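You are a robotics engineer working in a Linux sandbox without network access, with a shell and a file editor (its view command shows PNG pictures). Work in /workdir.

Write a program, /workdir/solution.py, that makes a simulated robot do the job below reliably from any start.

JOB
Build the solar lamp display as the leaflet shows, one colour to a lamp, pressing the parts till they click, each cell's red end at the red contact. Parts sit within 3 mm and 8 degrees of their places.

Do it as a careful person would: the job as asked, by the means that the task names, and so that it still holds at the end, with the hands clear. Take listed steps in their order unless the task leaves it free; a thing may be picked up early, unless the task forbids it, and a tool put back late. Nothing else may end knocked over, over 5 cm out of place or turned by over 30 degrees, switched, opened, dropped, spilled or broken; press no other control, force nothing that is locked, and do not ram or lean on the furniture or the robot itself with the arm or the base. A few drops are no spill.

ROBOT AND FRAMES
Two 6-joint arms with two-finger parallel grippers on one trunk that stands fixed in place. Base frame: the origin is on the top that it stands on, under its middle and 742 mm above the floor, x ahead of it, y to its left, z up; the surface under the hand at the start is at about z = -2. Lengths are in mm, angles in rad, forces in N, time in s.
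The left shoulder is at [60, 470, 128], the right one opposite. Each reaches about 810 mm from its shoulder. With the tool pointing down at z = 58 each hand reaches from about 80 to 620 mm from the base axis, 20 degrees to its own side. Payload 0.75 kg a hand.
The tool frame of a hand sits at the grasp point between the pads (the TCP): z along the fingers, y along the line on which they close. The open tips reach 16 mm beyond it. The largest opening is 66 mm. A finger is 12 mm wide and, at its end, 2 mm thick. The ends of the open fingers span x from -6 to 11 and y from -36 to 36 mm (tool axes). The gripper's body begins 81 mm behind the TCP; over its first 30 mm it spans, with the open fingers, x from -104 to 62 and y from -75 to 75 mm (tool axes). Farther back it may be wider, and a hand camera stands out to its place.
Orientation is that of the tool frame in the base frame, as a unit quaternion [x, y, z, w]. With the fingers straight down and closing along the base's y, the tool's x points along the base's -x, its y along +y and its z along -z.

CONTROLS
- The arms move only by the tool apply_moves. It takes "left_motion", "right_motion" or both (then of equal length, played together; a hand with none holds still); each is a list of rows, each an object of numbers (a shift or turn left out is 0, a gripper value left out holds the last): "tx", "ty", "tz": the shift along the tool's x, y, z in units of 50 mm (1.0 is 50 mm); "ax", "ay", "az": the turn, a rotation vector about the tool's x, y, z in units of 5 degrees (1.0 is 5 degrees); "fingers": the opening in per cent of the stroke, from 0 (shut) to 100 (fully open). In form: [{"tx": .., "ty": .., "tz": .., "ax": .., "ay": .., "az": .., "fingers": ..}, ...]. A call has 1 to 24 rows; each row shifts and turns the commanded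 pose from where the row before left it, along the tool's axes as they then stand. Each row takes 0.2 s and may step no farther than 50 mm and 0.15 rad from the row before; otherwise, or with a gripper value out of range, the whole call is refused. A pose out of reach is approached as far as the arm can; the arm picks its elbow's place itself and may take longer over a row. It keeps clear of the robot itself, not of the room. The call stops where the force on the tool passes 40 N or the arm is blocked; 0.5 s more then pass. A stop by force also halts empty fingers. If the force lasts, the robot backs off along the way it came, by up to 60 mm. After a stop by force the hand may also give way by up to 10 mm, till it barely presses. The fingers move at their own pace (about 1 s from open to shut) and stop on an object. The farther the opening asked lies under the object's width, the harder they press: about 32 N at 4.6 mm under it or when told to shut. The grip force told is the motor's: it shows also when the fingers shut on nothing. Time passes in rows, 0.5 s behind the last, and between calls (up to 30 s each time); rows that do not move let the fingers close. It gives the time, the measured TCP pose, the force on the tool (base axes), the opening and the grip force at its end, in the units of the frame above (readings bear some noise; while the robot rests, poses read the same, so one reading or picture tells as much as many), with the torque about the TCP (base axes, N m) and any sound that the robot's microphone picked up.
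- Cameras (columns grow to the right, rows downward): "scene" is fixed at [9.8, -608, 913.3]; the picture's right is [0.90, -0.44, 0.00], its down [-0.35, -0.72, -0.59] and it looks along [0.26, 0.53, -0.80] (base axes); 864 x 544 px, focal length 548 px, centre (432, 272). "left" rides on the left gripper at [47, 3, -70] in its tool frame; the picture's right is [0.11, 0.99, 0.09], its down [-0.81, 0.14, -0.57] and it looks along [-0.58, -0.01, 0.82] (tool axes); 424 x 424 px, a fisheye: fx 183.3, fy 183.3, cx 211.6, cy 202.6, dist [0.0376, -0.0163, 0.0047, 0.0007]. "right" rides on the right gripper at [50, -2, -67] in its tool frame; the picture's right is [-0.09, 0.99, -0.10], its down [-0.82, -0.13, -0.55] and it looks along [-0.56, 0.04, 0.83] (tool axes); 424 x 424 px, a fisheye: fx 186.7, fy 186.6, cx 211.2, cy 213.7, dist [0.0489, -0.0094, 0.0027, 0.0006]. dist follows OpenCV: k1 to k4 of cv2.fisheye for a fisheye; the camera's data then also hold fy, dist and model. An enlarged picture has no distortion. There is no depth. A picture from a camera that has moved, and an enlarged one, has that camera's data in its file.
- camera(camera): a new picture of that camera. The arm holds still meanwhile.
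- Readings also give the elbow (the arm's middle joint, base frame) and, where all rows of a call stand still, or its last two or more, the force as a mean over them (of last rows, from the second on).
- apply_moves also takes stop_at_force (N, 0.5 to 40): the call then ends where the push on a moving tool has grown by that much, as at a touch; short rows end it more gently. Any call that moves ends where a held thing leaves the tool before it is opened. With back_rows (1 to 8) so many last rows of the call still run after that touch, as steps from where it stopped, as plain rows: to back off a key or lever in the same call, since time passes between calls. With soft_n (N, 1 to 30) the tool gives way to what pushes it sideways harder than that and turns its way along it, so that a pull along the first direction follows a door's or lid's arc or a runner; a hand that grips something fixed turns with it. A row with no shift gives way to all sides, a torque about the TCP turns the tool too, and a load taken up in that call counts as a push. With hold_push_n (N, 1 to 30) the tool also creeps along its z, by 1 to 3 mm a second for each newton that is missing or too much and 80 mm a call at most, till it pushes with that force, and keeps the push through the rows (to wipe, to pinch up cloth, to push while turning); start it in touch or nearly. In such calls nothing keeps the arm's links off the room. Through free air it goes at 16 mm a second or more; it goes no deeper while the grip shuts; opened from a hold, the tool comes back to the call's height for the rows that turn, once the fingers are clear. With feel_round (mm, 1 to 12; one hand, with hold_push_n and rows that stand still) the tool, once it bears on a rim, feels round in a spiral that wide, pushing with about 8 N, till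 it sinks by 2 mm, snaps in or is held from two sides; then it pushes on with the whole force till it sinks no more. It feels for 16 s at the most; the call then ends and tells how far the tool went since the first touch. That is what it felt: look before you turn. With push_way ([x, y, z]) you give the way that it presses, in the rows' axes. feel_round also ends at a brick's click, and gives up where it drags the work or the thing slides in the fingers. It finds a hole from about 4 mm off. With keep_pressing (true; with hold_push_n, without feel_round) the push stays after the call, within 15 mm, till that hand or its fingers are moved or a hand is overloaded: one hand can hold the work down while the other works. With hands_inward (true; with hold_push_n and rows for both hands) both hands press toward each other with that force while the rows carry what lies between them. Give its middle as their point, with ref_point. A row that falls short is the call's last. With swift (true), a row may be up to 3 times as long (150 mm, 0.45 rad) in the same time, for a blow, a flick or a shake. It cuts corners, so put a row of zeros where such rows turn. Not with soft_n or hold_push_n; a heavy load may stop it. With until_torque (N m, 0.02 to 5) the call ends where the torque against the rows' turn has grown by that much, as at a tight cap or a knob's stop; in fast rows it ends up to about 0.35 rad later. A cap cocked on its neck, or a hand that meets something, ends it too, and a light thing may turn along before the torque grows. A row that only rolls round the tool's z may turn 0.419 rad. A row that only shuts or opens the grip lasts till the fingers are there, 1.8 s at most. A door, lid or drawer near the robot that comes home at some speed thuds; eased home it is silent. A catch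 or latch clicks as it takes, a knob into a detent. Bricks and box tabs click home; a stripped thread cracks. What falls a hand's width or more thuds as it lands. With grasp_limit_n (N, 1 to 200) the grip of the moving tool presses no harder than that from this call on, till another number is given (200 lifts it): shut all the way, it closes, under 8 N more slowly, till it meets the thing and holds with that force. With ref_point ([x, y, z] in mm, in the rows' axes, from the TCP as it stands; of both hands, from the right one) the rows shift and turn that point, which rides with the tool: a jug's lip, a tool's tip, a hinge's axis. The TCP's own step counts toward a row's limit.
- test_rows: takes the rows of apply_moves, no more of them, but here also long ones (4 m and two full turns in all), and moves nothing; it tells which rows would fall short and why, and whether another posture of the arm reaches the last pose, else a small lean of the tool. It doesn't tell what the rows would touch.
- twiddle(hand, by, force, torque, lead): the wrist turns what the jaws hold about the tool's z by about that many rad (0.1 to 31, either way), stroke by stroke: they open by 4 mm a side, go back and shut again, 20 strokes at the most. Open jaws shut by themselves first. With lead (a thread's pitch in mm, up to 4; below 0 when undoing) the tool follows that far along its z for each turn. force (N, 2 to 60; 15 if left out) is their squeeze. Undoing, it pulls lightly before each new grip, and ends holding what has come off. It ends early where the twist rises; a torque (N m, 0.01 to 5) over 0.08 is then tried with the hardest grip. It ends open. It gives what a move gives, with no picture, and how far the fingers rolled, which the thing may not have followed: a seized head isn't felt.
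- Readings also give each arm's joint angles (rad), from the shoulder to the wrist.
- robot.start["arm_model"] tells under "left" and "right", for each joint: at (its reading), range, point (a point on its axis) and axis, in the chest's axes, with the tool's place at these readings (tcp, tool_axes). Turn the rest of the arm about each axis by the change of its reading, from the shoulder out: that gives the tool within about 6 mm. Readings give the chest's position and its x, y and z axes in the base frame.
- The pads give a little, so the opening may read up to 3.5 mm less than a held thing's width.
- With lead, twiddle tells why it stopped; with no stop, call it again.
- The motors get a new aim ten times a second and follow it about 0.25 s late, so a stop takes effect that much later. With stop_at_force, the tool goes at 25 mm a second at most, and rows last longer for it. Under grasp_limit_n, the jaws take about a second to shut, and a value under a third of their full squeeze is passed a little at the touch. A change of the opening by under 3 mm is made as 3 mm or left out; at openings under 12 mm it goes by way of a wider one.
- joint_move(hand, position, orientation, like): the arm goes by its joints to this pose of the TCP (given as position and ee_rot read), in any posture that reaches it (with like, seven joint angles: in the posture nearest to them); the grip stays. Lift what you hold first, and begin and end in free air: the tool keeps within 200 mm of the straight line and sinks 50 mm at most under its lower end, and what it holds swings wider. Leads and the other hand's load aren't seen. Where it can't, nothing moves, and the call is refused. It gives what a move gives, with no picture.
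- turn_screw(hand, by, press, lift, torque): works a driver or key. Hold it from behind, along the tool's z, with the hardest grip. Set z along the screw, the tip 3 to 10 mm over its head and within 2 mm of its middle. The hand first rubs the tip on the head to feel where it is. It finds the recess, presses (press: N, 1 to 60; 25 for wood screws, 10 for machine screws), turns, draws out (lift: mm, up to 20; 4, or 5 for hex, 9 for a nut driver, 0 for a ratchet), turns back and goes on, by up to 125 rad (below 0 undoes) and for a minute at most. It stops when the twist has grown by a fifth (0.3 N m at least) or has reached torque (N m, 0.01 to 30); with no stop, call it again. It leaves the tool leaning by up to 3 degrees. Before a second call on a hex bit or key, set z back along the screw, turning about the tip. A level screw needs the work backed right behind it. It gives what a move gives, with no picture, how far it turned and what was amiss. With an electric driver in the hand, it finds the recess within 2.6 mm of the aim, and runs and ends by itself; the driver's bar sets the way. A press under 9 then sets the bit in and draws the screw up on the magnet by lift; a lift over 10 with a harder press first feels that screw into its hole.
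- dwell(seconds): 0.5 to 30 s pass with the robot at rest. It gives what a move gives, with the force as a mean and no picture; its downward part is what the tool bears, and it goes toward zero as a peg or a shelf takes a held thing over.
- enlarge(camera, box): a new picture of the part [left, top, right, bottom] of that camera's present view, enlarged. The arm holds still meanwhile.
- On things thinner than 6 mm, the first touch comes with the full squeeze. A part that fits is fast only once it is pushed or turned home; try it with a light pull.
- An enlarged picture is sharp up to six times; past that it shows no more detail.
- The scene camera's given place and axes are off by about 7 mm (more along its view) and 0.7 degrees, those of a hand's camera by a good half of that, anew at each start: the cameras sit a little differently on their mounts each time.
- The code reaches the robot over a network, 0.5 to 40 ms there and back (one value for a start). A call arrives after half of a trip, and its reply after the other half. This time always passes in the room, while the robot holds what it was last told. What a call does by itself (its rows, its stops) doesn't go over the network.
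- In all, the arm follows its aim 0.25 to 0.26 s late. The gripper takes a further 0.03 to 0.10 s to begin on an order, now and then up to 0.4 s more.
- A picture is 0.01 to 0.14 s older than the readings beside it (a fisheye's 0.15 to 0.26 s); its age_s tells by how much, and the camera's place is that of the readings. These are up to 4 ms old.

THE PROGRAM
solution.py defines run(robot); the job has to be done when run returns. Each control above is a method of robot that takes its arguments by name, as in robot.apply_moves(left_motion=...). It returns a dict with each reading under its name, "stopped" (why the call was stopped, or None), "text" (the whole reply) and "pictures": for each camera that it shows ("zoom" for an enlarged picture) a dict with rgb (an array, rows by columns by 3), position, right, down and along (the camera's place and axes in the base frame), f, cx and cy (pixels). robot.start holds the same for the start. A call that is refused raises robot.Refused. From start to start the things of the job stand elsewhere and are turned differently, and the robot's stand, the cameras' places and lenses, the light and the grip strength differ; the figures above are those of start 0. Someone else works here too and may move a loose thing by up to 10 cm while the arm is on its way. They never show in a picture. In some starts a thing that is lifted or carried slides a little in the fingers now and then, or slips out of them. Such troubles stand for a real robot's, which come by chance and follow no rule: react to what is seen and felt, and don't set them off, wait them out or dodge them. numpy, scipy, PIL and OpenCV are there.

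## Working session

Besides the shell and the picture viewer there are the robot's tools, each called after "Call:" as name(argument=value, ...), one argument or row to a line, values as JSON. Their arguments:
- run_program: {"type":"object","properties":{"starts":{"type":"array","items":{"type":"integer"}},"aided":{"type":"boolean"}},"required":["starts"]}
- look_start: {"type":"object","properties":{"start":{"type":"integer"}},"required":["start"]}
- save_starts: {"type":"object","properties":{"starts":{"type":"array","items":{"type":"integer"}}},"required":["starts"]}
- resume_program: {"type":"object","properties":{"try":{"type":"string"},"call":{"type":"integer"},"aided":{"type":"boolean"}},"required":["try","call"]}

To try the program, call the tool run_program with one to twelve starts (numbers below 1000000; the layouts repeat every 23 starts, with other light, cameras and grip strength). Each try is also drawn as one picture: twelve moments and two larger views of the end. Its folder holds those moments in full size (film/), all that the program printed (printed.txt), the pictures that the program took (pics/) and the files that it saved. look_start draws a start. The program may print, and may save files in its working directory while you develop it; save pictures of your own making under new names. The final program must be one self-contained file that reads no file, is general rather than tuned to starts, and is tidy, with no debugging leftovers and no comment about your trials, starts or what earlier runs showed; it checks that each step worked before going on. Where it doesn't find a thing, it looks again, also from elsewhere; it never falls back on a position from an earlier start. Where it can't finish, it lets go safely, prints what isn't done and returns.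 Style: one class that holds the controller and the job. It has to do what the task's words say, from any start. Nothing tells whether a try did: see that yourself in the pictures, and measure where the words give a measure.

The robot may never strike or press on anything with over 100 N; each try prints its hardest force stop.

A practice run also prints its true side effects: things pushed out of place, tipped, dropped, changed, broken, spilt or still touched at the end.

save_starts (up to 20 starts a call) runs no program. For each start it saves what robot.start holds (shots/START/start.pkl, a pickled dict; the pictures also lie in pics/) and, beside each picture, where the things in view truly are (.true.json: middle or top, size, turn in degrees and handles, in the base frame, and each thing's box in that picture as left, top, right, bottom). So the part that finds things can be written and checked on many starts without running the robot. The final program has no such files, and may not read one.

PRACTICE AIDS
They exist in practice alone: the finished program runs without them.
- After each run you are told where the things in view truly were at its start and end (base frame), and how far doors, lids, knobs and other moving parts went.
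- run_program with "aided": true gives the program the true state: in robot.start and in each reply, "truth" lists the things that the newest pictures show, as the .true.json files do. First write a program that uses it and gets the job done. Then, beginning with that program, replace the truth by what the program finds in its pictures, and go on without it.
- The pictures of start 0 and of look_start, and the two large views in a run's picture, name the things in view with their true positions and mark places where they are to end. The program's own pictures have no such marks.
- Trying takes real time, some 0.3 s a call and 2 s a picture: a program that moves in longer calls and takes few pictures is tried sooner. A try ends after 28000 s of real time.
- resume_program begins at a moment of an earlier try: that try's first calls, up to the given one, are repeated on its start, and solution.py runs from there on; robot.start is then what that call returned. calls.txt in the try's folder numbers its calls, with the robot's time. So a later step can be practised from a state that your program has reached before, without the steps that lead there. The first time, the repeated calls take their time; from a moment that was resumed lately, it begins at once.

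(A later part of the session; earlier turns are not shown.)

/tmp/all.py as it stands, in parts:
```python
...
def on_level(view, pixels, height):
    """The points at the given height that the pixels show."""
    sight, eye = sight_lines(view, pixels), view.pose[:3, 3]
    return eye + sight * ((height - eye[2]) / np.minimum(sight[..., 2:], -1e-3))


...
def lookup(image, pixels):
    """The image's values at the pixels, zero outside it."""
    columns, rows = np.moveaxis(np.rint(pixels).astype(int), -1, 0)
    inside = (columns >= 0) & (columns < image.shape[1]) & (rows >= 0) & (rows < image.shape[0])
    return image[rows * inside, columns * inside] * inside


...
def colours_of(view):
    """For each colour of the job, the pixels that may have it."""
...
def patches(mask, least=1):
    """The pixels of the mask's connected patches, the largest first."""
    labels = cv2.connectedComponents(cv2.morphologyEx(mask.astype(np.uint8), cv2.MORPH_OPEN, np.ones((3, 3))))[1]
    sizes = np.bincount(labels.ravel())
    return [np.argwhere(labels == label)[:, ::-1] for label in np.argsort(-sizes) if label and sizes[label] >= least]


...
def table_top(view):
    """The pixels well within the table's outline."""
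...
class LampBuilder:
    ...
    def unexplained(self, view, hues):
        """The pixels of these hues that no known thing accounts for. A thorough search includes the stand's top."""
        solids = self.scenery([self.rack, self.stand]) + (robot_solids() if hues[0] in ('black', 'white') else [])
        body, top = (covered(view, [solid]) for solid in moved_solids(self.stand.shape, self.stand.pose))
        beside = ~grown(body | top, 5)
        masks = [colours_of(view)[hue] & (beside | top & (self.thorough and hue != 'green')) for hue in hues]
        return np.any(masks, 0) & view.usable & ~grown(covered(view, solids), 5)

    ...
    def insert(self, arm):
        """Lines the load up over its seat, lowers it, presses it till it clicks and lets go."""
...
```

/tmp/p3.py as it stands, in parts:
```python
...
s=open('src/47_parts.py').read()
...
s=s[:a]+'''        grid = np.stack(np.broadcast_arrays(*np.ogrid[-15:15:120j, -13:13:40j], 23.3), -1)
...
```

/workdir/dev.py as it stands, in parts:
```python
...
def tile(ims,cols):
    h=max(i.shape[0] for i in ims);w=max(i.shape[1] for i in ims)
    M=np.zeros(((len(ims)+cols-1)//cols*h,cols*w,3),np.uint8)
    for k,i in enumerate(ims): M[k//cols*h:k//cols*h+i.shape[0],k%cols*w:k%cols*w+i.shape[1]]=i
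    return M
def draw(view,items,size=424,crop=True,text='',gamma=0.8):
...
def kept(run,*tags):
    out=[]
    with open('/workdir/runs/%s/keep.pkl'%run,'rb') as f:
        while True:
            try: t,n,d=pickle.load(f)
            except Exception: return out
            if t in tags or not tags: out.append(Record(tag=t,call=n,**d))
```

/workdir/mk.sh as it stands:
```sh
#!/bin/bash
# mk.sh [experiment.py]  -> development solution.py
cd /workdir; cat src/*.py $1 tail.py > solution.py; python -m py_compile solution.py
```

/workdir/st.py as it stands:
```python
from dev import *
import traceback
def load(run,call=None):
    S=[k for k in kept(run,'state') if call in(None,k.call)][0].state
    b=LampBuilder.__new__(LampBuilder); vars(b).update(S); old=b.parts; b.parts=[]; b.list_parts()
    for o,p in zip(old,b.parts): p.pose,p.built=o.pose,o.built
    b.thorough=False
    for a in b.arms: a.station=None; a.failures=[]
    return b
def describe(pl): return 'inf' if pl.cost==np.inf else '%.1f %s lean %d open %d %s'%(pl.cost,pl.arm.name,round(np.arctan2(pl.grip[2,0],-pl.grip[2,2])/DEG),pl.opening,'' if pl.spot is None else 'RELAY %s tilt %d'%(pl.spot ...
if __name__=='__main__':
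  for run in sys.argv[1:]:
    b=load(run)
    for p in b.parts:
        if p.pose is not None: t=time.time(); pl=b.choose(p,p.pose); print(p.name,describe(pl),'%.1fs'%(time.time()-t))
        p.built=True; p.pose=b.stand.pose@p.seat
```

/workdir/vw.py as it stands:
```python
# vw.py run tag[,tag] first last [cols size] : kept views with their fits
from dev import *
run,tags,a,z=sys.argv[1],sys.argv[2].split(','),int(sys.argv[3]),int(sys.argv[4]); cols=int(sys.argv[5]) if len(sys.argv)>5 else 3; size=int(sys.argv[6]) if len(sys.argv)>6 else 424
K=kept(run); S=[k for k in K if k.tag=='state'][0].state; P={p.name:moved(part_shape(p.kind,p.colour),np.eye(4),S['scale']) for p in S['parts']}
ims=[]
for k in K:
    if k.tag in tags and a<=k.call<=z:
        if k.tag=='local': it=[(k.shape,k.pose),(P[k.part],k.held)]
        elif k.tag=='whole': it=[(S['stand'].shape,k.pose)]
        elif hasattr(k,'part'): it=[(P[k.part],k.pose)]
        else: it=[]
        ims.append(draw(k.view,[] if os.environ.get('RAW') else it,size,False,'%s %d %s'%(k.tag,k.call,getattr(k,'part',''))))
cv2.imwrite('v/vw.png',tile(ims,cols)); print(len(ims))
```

Call:
run_program(
  starts=[27,28,29,30],
  aided=true,
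)

```text
start 27: the program ran to its end; ended at 1770 s after 1128 calls; force stops 0; side effects: none; picture: runs/033_start27/film.png
truly, at the start (base frame, mm): lamp display stand middle [319.0, 8.0, 25.0], turned -88.0 degrees; price sign middle [368.0, 246.0, 49.0], turned 0.0 degrees; black lamp spike middle [473.0, 198.0, 5.0], turned -93.0 degrees; black lamp tube middle [408.0, 302.0, 54.0], turned 145.0 degrees; black lamp lens middle [132.0, -219.0, 25.0], turned -145.0 degrees; black lamp head middle [517.0, -165.0, 10.0], turned 158.0 degrees; rechargeable cell middle [114.0, 322.0, 3.0], turned 17.0 degrees; black lamp lid middle [288.0, -466.0, 7.0], turned 10.0 degrees; white lamp spike middle [474.0, 298.0, 5.0], turned 65.0 degrees; white lamp tube middle [405.0, 492.0, 7.0], turned -50.0 degrees; white lamp lens middle [322.0, -283.0, 25.0], turned -31.0 degrees; white lamp head middle [135.0, -320.0, 10.0], turned 132.0 degrees; rechargeable cell middle [67.0, 248.0, 3.0], turned -115.0 degrees; white lamp lid middle [420.0, -529.0, 7.0], turned -94.0 degrees; orange lamp spike middle [282.0, 482.0, 5.0], turned 8.0 degrees; orange lamp tube middle [455.0, 99.0, 7.0], turned -131.0 degrees
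truly, at the end (base frame, mm): lamp display stand middle [319.0, 8.0, 25.0], turned -88.0 degrees; price sign middle [325.0, -128.0, 69.0], turned -87.0 degrees; black lamp spike middle [314.0, 134.0, 44.0], turned 150.0 degrees; black lamp tube middle [314.0, 134.0, 111.0], turned 122.0 degrees; black lamp lens middle [314.0, 134.0, 177.0], turned 132.0 degrees; black lamp head middle [314.0, 134.0, 213.0], turned -87.0 degrees; black lamp lid middle [314.0, 134.0, 224.0], turned 92.0 degrees; white lamp tube middle [318.0, 43.0, 102.0], turned -177.0 degrees; white lamp lens middle [318.0, 43.0, 158.0], turned -57.0 degrees; white lamp head middle [318.0, 43.0, 195.0], turned -88.0 degrees; white lamp lid middle [318.0, 43.0, 206.0], turned 93.0 degrees; orange lamp spike middle [322.0, -47.0, 44.0], turned -167.0 degrees; orange lamp tube middle [322.0, -47.0, 93.0], turned -177.0 degrees; orange lamp lens middle [322.0, -47.0, 140.0], turned 123.0 degrees; orange lamp head middle [322.0, -47.0, 177.0], turned -87.0 degrees; orange lamp lid middle [322.0, -47.0, 187.0], turned -88.0 degrees
Trying again: the black spike has slid in the fingers.
Trying again: the white lens is not where it was.
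Trying again: dropped on purpose.
Trying again: the white head is not in the fingers.
Trying again: dropped on purpose.
Trying again: the black head is not in the fingers.
Trying again: dropped on purpose.
Trying again: the orange lid is not in the fingers.
Trying again: the orange lid cannot get there in this grip.
Trying again: the orange lid cannot get there in this grip.
Trying again: the orange lid cannot get there in this grip.
Trying again: the orange lid cannot get there in this grip.
Trying again: the orange lid cannot get there in this grip.
Trying again: the orange lid cannot get there in this grip.
Trying again: the orange lid cannot get there in this grip.
Trying again: dropped on purpose.
Trying again: the black lid is not in the fingers.
The display is built.

start 28: the program ran to its end; ended at 1013 s after 646 calls; force stops 0; side effects: none; picture: runs/033_start28/film.png
truly, at the start (base frame, mm): lamp display stand middle [348.0, 32.0, 22.0], turned -171.0 degrees; price sign middle [373.0, 233.0, 45.0], turned -3.0 degrees; black lamp spike middle [456.0, 417.0, 8.0], turned -23.0 degrees; black lamp tube middle [389.0, 273.0, 50.0], turned -124.0 degrees; black lamp lens middle [199.0, -436.0, 22.0], turned 166.0 degrees; black lamp head middle [347.0, -290.0, 7.0], turned -121.0 degrees; rechargeable cell middle [159.0, 316.0, 0.0], turned -1.0 degrees; black lamp lid middle [98.0, -106.0, 4.0], turned -67.0 degrees; white lamp spike middle [508.0, 282.0, 3.0], turned 44.0 degrees; white lamp tube middle [603.0, 305.0, 4.0], turned -124.0 degrees; white lamp lens middle [481.0, -165.0, 22.0], turned 37.0 degrees; white lamp head middle [166.0, -289.0, 7.0], turned 100.0 degrees; rechargeable cell middle [97.0, 194.0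, 0.0], turned -50.0 degrees; white lamp lid middle [234.0, -240.0, 4.0], turned 152.0 degrees; orange lamp spike middle [420.0, 163.0, 3.0], turned 52.0 degrees; orange lamp tube middle [79.0, 285.0, 4.0], turned -118.0 degrees
truly, at the end (base frame, mm): lamp display stand middle [348.0, 32.0, 22.0], turned -171.0 degrees; price sign middle [373.0, 233.0, 45.0], turned -3.0 degrees; black lamp spike middle [469.0, 52.0, 41.0], turned 96.0 degrees; black lamp tube middle [469.0, 52.0, 106.0], turned -98.0 degrees; black lamp lens middle [469.0, 52.0, 170.0], turned 73.0 degrees; black lamp head middle [347.0, -290.0, 7.0], turned -121.0 degrees; rechargeable cell middle [159.0, 316.0, 0.0], turned -1.0 degrees; black lamp lid middle [98.0, -106.0, 4.0], turned -67.0 degrees; white lamp spike middle [382.0, 37.0, 41.0], turned 87.0 degrees; white lamp tube middle [382.0, 37.0, 97.0], turned 52.0 degrees; white lamp lens middle [382.0, 37.0, 152.0], turned 16.0 degrees; white lamp head middle [166.0, -289.0, 7.0], turned 100.0 degrees; rechargeable cell middle [97.0, 194.0, 0.0], turned -50.0 degrees; white lamp lid middle [234.0, -240.0, 4.0], turned 152.0 degrees; orange lamp spike middle [294.0, 23.0, 41.0], turned 84.0 degrees; orange lamp tube middle [294.0, 23.0, 88.0], turned 54.0 degrees
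Trying again: dropped on purpose.
Trying again: the orange head is not in the fingers.
Stopping: the orange head was not found.
Not done: orange head, white head, black head, orange cell, white cell, black cell, orange lid, white lid, black lid, price sign.

start 29: the program ran to its end; ended at 2067 s after 1284 calls; force stops 0; side effects: none; picture: runs/033_start29/film.png
truly, at the start (base frame, mm): lamp display stand middle [378.0, -86.0, 26.0], turned 61.0 degrees; price sign middle [388.0, 160.0, 50.0], turned 1.0 degrees; black lamp spike middle [320.0, 149.0, 14.0], turned -37.0 degrees; black lamp tube middle [406.0, 203.0, 56.0], turned 75.0 degrees; black lamp lens middle [582.0, -538.0, 26.0], turned -124.0 degrees; black lamp head middle [124.0, -324.0, 11.0], turned 38.0 degrees; rechargeable cell middle [216.0, 475.0, 4.0], turned -177.0 degrees; black lamp lid middle [412.0, -547.0, 8.0], turned 111.0 degrees; white lamp spike middle [191.0, -14.0, 6.0], turned 57.0 degrees; white lamp tube middle [84.0, 247.0, 8.0], turned -131.0 degrees; white lamp lens middle [461.0, -284.0, 26.0], turned 106.0 degrees; white lamp head middle [244.0, -337.0, 11.0], turned -62.0 degrees; rechargeable cell middle [306.0, 264.0, 12.0], turned 9.0 degrees; white lamp lid middle [327.0, -400.0, 8.0], turned -89.0 degrees; orange lamp spike middle [488.0, 308.0, 7.0], turned -176.0 degrees; orange lamp tube middle [149.0, 102.0, 8.0], turned 101.0 degrees
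truly, at the end (base frame, mm): lamp display stand middle [378.0, -86.0, 26.0], turned 61.0 degrees; price sign middle [445.0, 33.0, 71.0], turned -120.0 degrees; black lamp tube middle [316.0, -197.0, 113.0], turned 165.0 degrees; black lamp lens middle [316.0, -197.0, 179.0], turned -79.0 degrees; black lamp head middle [316.0, -197.0, 216.0], turned 61.0 degrees; black lamp lid middle [316.0, -197.0, 227.0], turned -119.0 degrees; white lamp tube middle [361.0, -117.0, 104.0], turned 141.0 degrees; white lamp lens middle [361.0, -117.0, 161.0], turned 150.0 degrees; white lamp head middle [361.0, -117.0, 198.0], turned 62.0 degrees; white lamp lid middle [361.0, -117.0, 208.0], turned 61.0 degrees; orange lamp spike middle [406.0, -38.0, 46.0], turned 151.0 degrees; orange lamp tube middle [406.0, -38.0, 94.0], turned -180.0 degrees; orange lamp lens middle [406.0, -38.0, 142.0], turned -93.0 degrees; orange lamp head middle [406.0, -38.0, 179.0], turned 61.0 degrees; orange lamp lid middle [406.0, -38.0, 190.0], turned 61.0 degrees
Trying again: dropped on purpose.
Trying again: the orange head is not in the fingers.
Trying again: dropped on purpose.
Trying again: the white head is not in the fingers.
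Trying again: dropped on purpose.
Trying again: the orange lid is not in the fingers.
Trying again: the orange lid cannot get there in this grip.
Trying again: the orange lid cannot get there in this grip.
Trying again: the orange lid cannot get there in this grip.
Trying again: the orange lid cannot get there in this grip.
Trying again: the orange lid cannot get there in this grip.
Trying again: the orange lid cannot get there in this grip.
Trying again: the orange lid cannot get there in this grip.
Trying again: dropped on purpose.
Trying again: the white lid is not in the fingers.
The display is built.

start 30: the program ran to its end; ended at 1982 s after 1214 calls; force stops 0; side effects: none; picture: runs/033_start30/film.png
truly, at the start (base frame, mm): lamp display stand middle [310.0, -24.0, 24.0], turned 1.0 degrees; price sign middle [319.0, 179.0, 48.0], turned 1.0 degrees; black lamp spike middle [305.0, 96.0, 5.0], turned -177.0 degrees; black lamp tube middle [364.0, 209.0, 53.0], turned 24.0 degrees; black lamp lens middle [479.0, -328.0, 24.0], turned 123.0 degrees; black lamp head middle [333.0, -542.0, 10.0], turned -149.0 degrees; rechargeable cell middle [236.0, 331.0, 10.0], turned -113.0 degrees; black lamp lid middle [187.0, -201.0, 7.0], turned 11.0 degrees; white lamp spike middle [408.0, 155.0, 5.0], turned 3.0 degrees; white lamp tube middle [110.0, 258.0, 6.0], turned 84.0 degrees; white lamp lens middle [382.0, -307.0, 24.0], turned 57.0 degrees; white lamp head middle [602.0, -321.0, 10.0], turned -157.0 degrees; rechargeable cell middle [168.0, 250.0, 2.0], turned -68.0 degrees; white lamp lid middle [370.0, -227.0, 7.0], turned 116.0 degrees; orange lamp spike middle [443.0, 294.0, 5.0], turned 155.0 degrees; orange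 lamp tube middle [489.0, 141.0, 6.0], turned 93.0 degrees
truly, at the end (base frame, mm): lamp display stand middle [310.0, -24.0, 24.0], turned 1.0 degrees; price sign middle [447.0, -23.0, 69.0], turned 1.0 degrees; black lamp tube middle [184.0, -25.0, 110.0], turned 51.0 degrees; black lamp lens middle [184.0, -25.0, 176.0], turned -170.0 degrees; black lamp head middle [184.0, -25.0, 213.0], turned 1.0 degrees; black lamp lid middle [184.0, -25.0, 223.0], turned -179.0 degrees; white lamp spike middle [275.0, -24.0, 44.0], turned 115.0 degrees; white lamp tube middle [275.0, -24.0, 101.0], turned 62.0 degrees; white lamp lens middle [275.0, -24.0, 158.0], turned 117.0 degrees; white lamp head middle [275.0, -24.0, 195.0], turned 1.0 degrees; white lamp lid middle [275.0, -24.0, 205.0], turned -179.0 degrees; orange lamp spike middle [366.0, -23.0, 44.0], turned 48.0 degrees; orange lamp tube middle [366.0, -23.0, 92.0], turned 151.0 degrees; orange lamp lens middle [366.0, -23.0, 140.0], turned -54.0 degrees; orange lamp head middle [366.0, -23.0, 177.0], turned 1.0 degrees; orange lamp lid middle [366.0, -23.0, 187.0], turned -179.0 degrees
Trying again: dropped on purpose.
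Trying again: the orange head is not in the fingers.
Trying again: dropped on purpose.
Trying again: the black head is not in the fingers.
Trying again: no free way for the left arm.
Trying again: dropped on purpose.
Trying again: the orange lid is not in the fingers.
Trying again: dropped on purpose.
Trying again: the white lid is not in the fingers.
Trying again: dropped on purpose.
Trying again: the black lid is not in the fingers.
The display is built.
```

```bash
cd /workdir && export OPENBLAS_NUM_THREADS=1; grep -h -E "pass |DROP|TIGHT" runs/033_*/log.txt | cut -c1-110; awk '/DROP orange head/{f=1} f' runs/033_start28/log.txt | cut -c1-150 | head -20; python vw.py 033_start28 seed,second 500 700 5 240; grep -B12 -m1 "cannot get there" runs/033_start27/log.txt | cut -c1-150;  grep -B12 -m1 "cannot get there" runs/033_start29/log.txt | cut -c1-150
```

```text
 812.2 #562 DROP white head [158.2  -8.  129.9]
 929.1 #632 DROP black head [157.4  -7.3 138.2]
1256.0 #836 DROP orange lid [163.3 -27.6 138.7]
1338.2 #865   pass 3.9 2.6 [153.2 -29.9 154.1] 142 -45
1545.2 #995 DROP black lid [ 270.8 -273.9   99.3]
1597.5 #1022   pass 1.7 0.1 [159.7 -32.  154.9] 36 -25
1706.5 #1083   pass 0.1 0.0 [480.6 -80.1   8.5] -90 -35
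 738.5 #519 DROP orange head [ 479.2 -266.3  129.7]
 909.1 #604 DROP orange head [143.6 109.9 137.1]
1020.8 #672 DROP white head [ 494.9 -207.9  134.3]
1109.7 #702   pass 8.5 12.2 [ 131.9 -133.6   29.4] 160 35
1579.0 #991 DROP orange lid [143.8 110.4 142.2]
1650.9 #1022   pass 1.9 0.3 [135.6 129.6 163.9] -1 -25
1802.9 #1113 DROP white lid [237.6  -8.2 140.8]
1870.6 #1146   pass 1.6 0.0 [ 145.5 -115.9  164.4] 131 -25
 749.8 #516 DROP orange head [ 270.  -158.2  174.3]
 904.3 #621 DROP black head [ 281.6 -166.4  133.7]
1066.3 #682   pass 8.4 5.3 [ 265.9 -189.7  304. ] 20 -15
1068.0 #683   TIGHT 1000 4.0 0.1 0.1
1107.7 #688   pass 8.5 4.5 [278.7  86.2 303.5] 30 -35
1370.8 #865 DROP orange lid [ 261.7 -191.3  137.1]
1421.0 #892   pass 2.5 0.4 [271.6  92.4 162.2] -60 -35
1569.3 #990 DROP white lid [ 429.8 -184.   136. ]
1702.4 #1046   pass 3.4 0.3 [115.6 107.  315.1] -179 -35
1800.0 #1102 DROP black lid [ 409.5 -185.4  136.5]
1851.2 #1128   pass 2.3 0.4 [ 126.1 -249.7  161.3] 28 -25
 738.5 #519 DROP orange head [ 479.2 -266.3  129.7]
 740.1 #520    says: heard: thud
 742.7 #522 TROUBLE dropped on purpose
 749.5 #526 TROUBLE the orange head is not in the fingers
1008.6 #645 STOPPING Traceback (most recent call last):
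  File "solution.py", line 1927, in work
    self.build(part)
    ~~~~~~~~~~^^^^^^
  File "solution.py", line 1891, in build
    self.relocate(part)
    ~~~~~~~~~~~~~^^^^^^
  File "solution.py", line 1857, in relocate
    raise LookupError('the %s was not found' % part.name)
LookupError: the orange head was not found

1012.6 #646 real 611 cpu 92
1
1272.7 #848   rivals [('orange lid', 0.57)] [167.1 -77.6   4.2]
1272.7 #848 orange lid cost 7.4 right lean -145 open 66 RELAY [167.1 -77.6  16. ]
1286.5 #853   see 0.95 0.79 [167.4 -77.9   5.3] [ 0.2 -0.4  1.2] [ 0.3 -0.5  0. ]
1292.5 #858   see 0.93 0.78 [167.4 -78.    5.2] [-0.  -0.1 -0.1] [-0.1 -0.  -0. ]
1294.8 #859   down [ 0.8 -0.6 -0.5]
1296.2 #860   gap 56.5 57.7 27.7 [ 0.4 -2.3 -1. ]
1338.2 #865   held 0.91 [ 1.3 -0.   0.5] [-0.1  0.2 -0.1]
1338.2 #865   pass 3.9 2.6 [153.2 -29.9 154.1] 142 -45
1349.3 #870   see 0.74 0.53 [160.1 -19.5 162.1] [1.7 1.5 2.2] [ 65.4 112.1  74.2]
1355.7 #875   see 0.74 0.53 [160.1 -19.5 162.4] [0.1 0.  0.3] [-0.  -0.1  0. ]
1358.7 #876   down [ 0.5  0.7 -0.6]
1360.1 #877   gap 55.5 57.7 27.1 [ 0.7  0.9 -2. ]
1377.2 #882 TROUBLE the orange lid cannot get there in this grip
1596.0 #1003   rivals [('orange lid', 0.5)] [70.7 56.1 25.9]
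1596.0 #1003 orange lid cost 8.2 left lean -145 open 66 RELAY [82.4 54.3 25.9]
1621.1 #1010   see 0.81 0.34 [70.5 55.  27.5] [-0.2 -1.1  1.6] [-0.4 -0.1 -0.2]
1625.2 #1014   see 0.78 0.32 [70.3 55.  27.6] [-0.2  0.   0.1] [0.1 0.2 0.2]
1628.1 #1015   down [ 0.4  0.9 -0. ]
1629.5 #1016   gap 56.3 57.8 33.4 [ 0.1  1.4 -0.5]
1650.9 #1022   held 0.9 [ 0.  -0.1  0.6] [-0.  -0.2 -0. ]
1650.9 #1022   pass 1.9 0.3 [135.6 129.6 163.9] -1 -25
1662.5 #1027   see 0.8 0.78 [142.3 119.6 166.5] [ 1.8 -1.1 -3.5] [ 22.7 -41.5  28. ]
1671.5 #1034   see 0.77 0.62 [142.2 119.9 166.5] [-0.2  0.3  0.2] [ 0.3 -0.  -0.2]
1674.3 #1035   down [0.8 0.4 1.3]
1675.7 #1036   gap 56.0 57.8 33.1 [ 0.   0.2 -0.5]
1691.9 #1041 TROUBLE the orange lid cannot get there in this grip
```

View /workdir/v/vw.png

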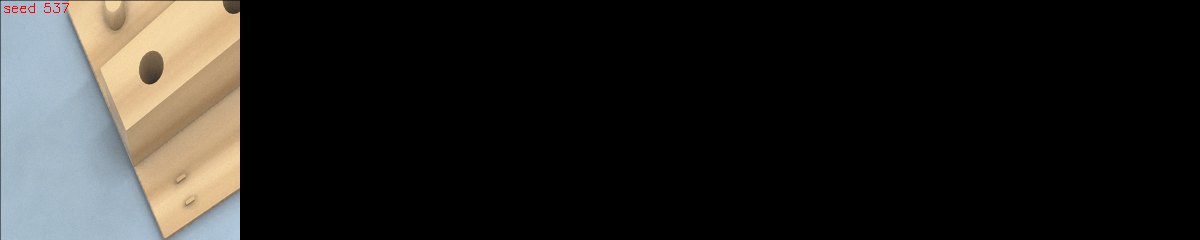

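View /workdir/runs/033_start28/film.png

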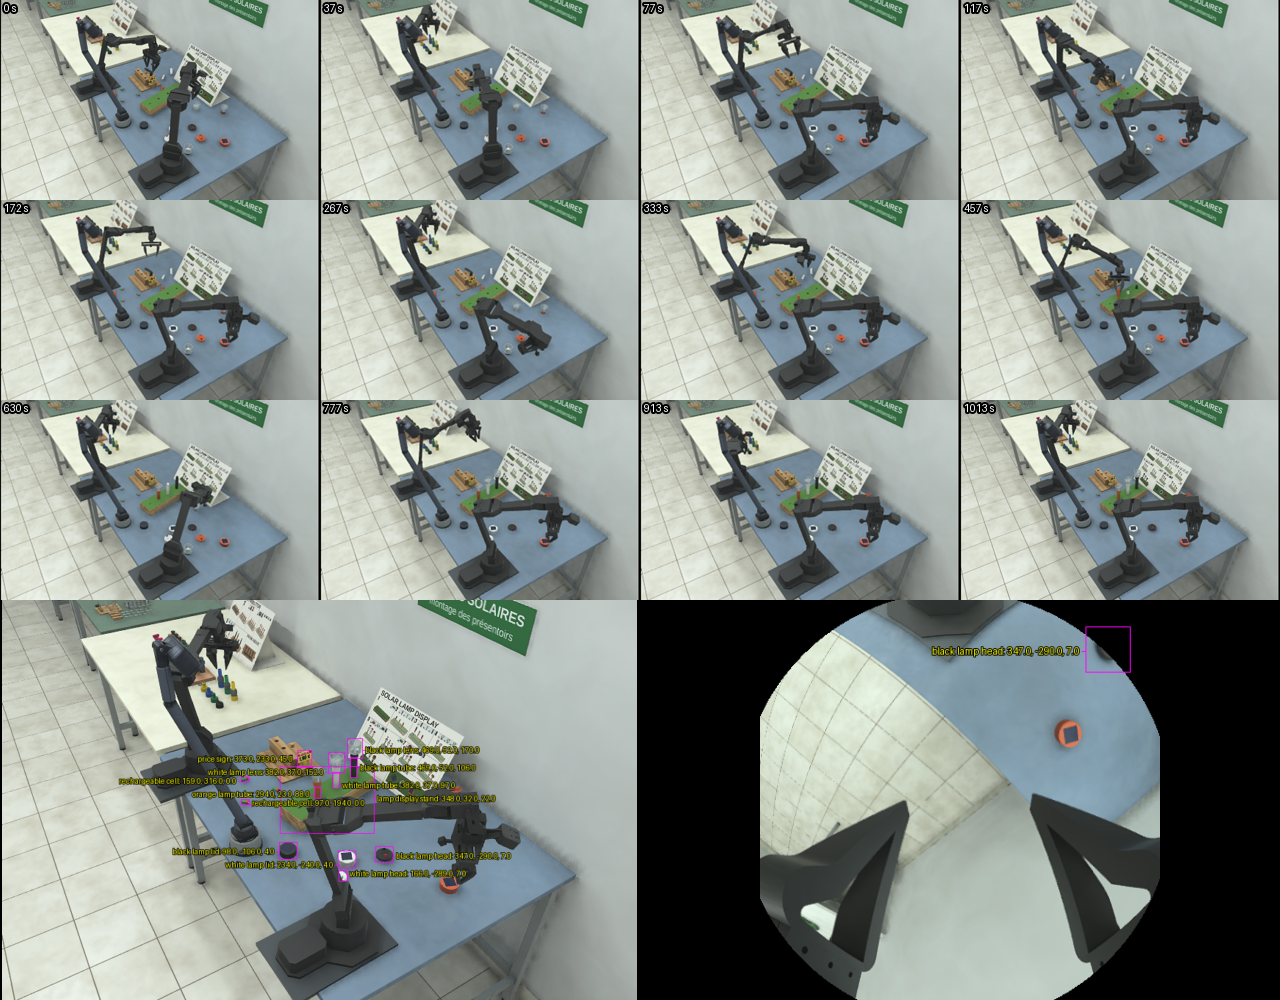

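```bash
cd /workdir && ls runs/033_start28 runs/033_start28/film && grep -n "orange head" runs/033_start28/log.txt | cut -c1-140 | tail -5
```

```text
runs/033_start28:
calls.txt
film
film.png
keep.pkl
log.txt
pics
printed.txt
solution.py

runs/033_start28/film:
00_0s.png
01_37s.png
02_77s.png
03_117s.png
04_172s.png
05_267s.png
06_333s.png
07_457s.png
08_630s.png
09_777s.png
10_913s.png
11_1013s.png
30: 235.8 #137   rivals [('orange lid', 0.62), ('orange head', 0.18), ('orange lens', 0.05)] [ 425.9 -498.2    5.3]
211: 708.6 #503 orange head cost 0.0 right lean -25 open 66 
216: 738.5 #519 DROP orange head [ 479.2 -266.3  129.7]
219: 749.5 #526 TROUBLE the orange head is not in the fingers
229:LookupError: the orange head was not found
```

```bash
cd /workdir && export OPENBLAS_NUM_THREADS=1; grep -n -A8 "^def table_top" src/*.py; cat > /tmp/n3.py <<'E'
import sys; sys.path.insert(0,'/workdir')
from st import *
run='033_start28'; b=load(run,kept(run,'state')[-1].call); ims=[]
for k in kept(run,'tile'):
    if k.call>526:
        v=k.view
        for px in patches(colours_of(v)['orange']&v.usable,20):
            p=on_level(v,px.mean(0),10)
            if p[0]>560 and p[1]<0:
                print(k.call,len(px),p,lookup(b.unexplained(v,('orange',)),px).mean(),lookup(table_top(v),px).mean()); ims.append(draw(v,[],300,False,str(k.call)))
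cv2.imwrite('v/vw.png',tile(ims[:4],4))
E
python /tmp/n3.py
```

```text
src/45_colours.py:49:def table_top(view):
src/45_colours.py-50-    """The pixels well within the table's outline."""
src/45_colours.py-51-    outline = np.zeros(view.usable.shape, np.uint8)
src/45_colours.py-52-    pieces = patches(colours_of(view)['table'] & view.usable, 800)
src/45_colours.py-53-    if pieces:
src/45_colours.py-54-        paint(outline, np.vstack(pieces), 1)
src/45_colours.py-55-    return ~grown(outline == 0, 5)
src/45_colours.py-56-
src/45_colours.py-57-Traceback (most recent call last):
  File "/tmp/n3.py", line 11, in <module>
    cv2.imwrite('v/vw.png',tile(ims[:4],4))
                           ~~~~^^^^^^^^^^^
  File "/workdir/dev.py", line 11, in tile
    h=max(i.shape[0] for i in ims);w=max(i.shape[1] for i in ims)
ValueError: max() iterable argument is empty
```

View /workdir/v/vw.png

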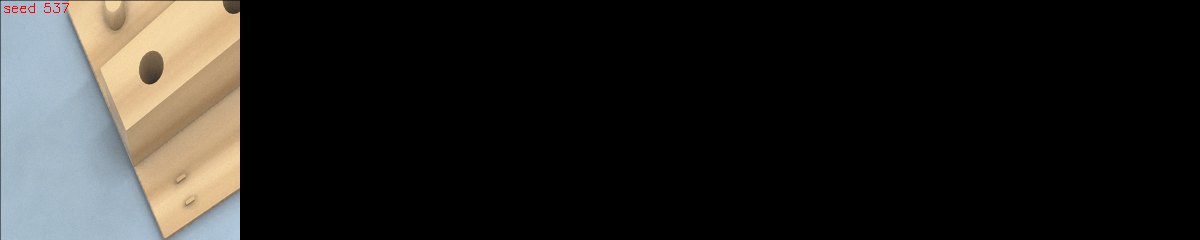

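```bash
cd /workdir && python - <<'E'
import cv2,numpy as np
ims=[cv2.imread('runs/033_start28/film/%s.png'%n) for n in ('08_630s','11_1013s')]
h,w=ims[0].shape[:2]; print(h,w)
cv2.imwrite('v/vw.png',np.hstack([cv2.resize(i[int(.3*h):int(.75*h),int(.55*w):int(.95*w)],(520,370),interpolation=cv2.INTER_CUBIC) for i in ims]))
E
```

```text
400 640
```

View /workdir/v/vw.png

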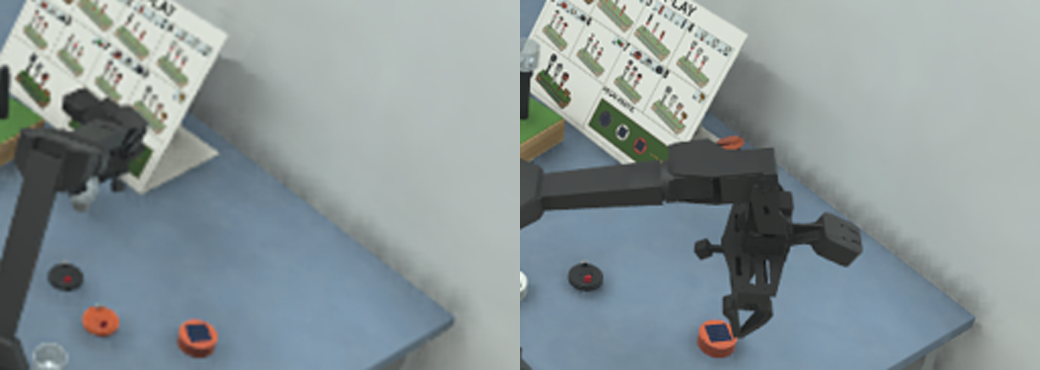

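```bash
cd /workdir && ./mk.sh && rm -rf /tmp/src_034 && cp -r src /tmp/src_034 && du -sh runs && df -h /workdir | tail -1 && cat sm.py
```

```text
14G	runs
/dev/vda        252G   16G   66G  19% /
# sm.py runprefix : one-screen summary per run
import sys,glob,re
def count(k,m=2):
    N[k]=N.get(k,0)+1; return N[k]<=m
for d in sorted(glob.glob('/workdir/runs/%s*'%sys.argv[1])):
    L=open(d+'/log.txt').read().split('\n'); print('==',d.split('/')[-1],L[-2]); out=[]; last=''; N={}
    for l in L:
        w=l.split()
        if len(w)<3: continue
        if 'surveyed' in l: out.append('surveyed %s %s\n'%(w[0],w[1]))
        elif ' cost ' in l and count(w[2]+w[3],4): out.append('%s %s%s c%s %s%s'%(w[1],w[2][0],w[3],w[5],w[6][0]+w[8] if len(w)>8 else '',' RELAY' if 'RELAY' in l else ''))
        elif w[2]=='press': last='p%s%s'%(w[3],'' if w[4]=='True' else '!')
        elif w[2:4]==['push','home']: out.append(last+' PUSH')
        elif w[2]=='after': out.append(last+' a'+w[3]+';')
        elif w[2]=='TRUE':
            v=[float(x) for x in re.search(r'\[(.*)\]',l).group(1).split()]
            if max(map(abs,v))>1.9 or (w[4] in('head','cell','lid','sign') and min(abs(int(w[-2])),abs(180-abs(int(w[-2]))) if w[4] in('lid','sign') else 99)>3) or (int(w[-1])>3 and w[4]!='cell'): out.append('\n  '+l+'\n')
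        elif w[2] in('TROUBLE','STOPPED','STOPPING','MOVED','follow','says:','WRONG','DROP','TIGHT') and count(re.sub(r'[-\d.]+','',' '.join(w[2:]))[:45]): out.append('\n  '+' '.join(w[1:])[:130]+'\n')
    print(re.sub(r'\n *\n','\n',' '.join(out)))
```

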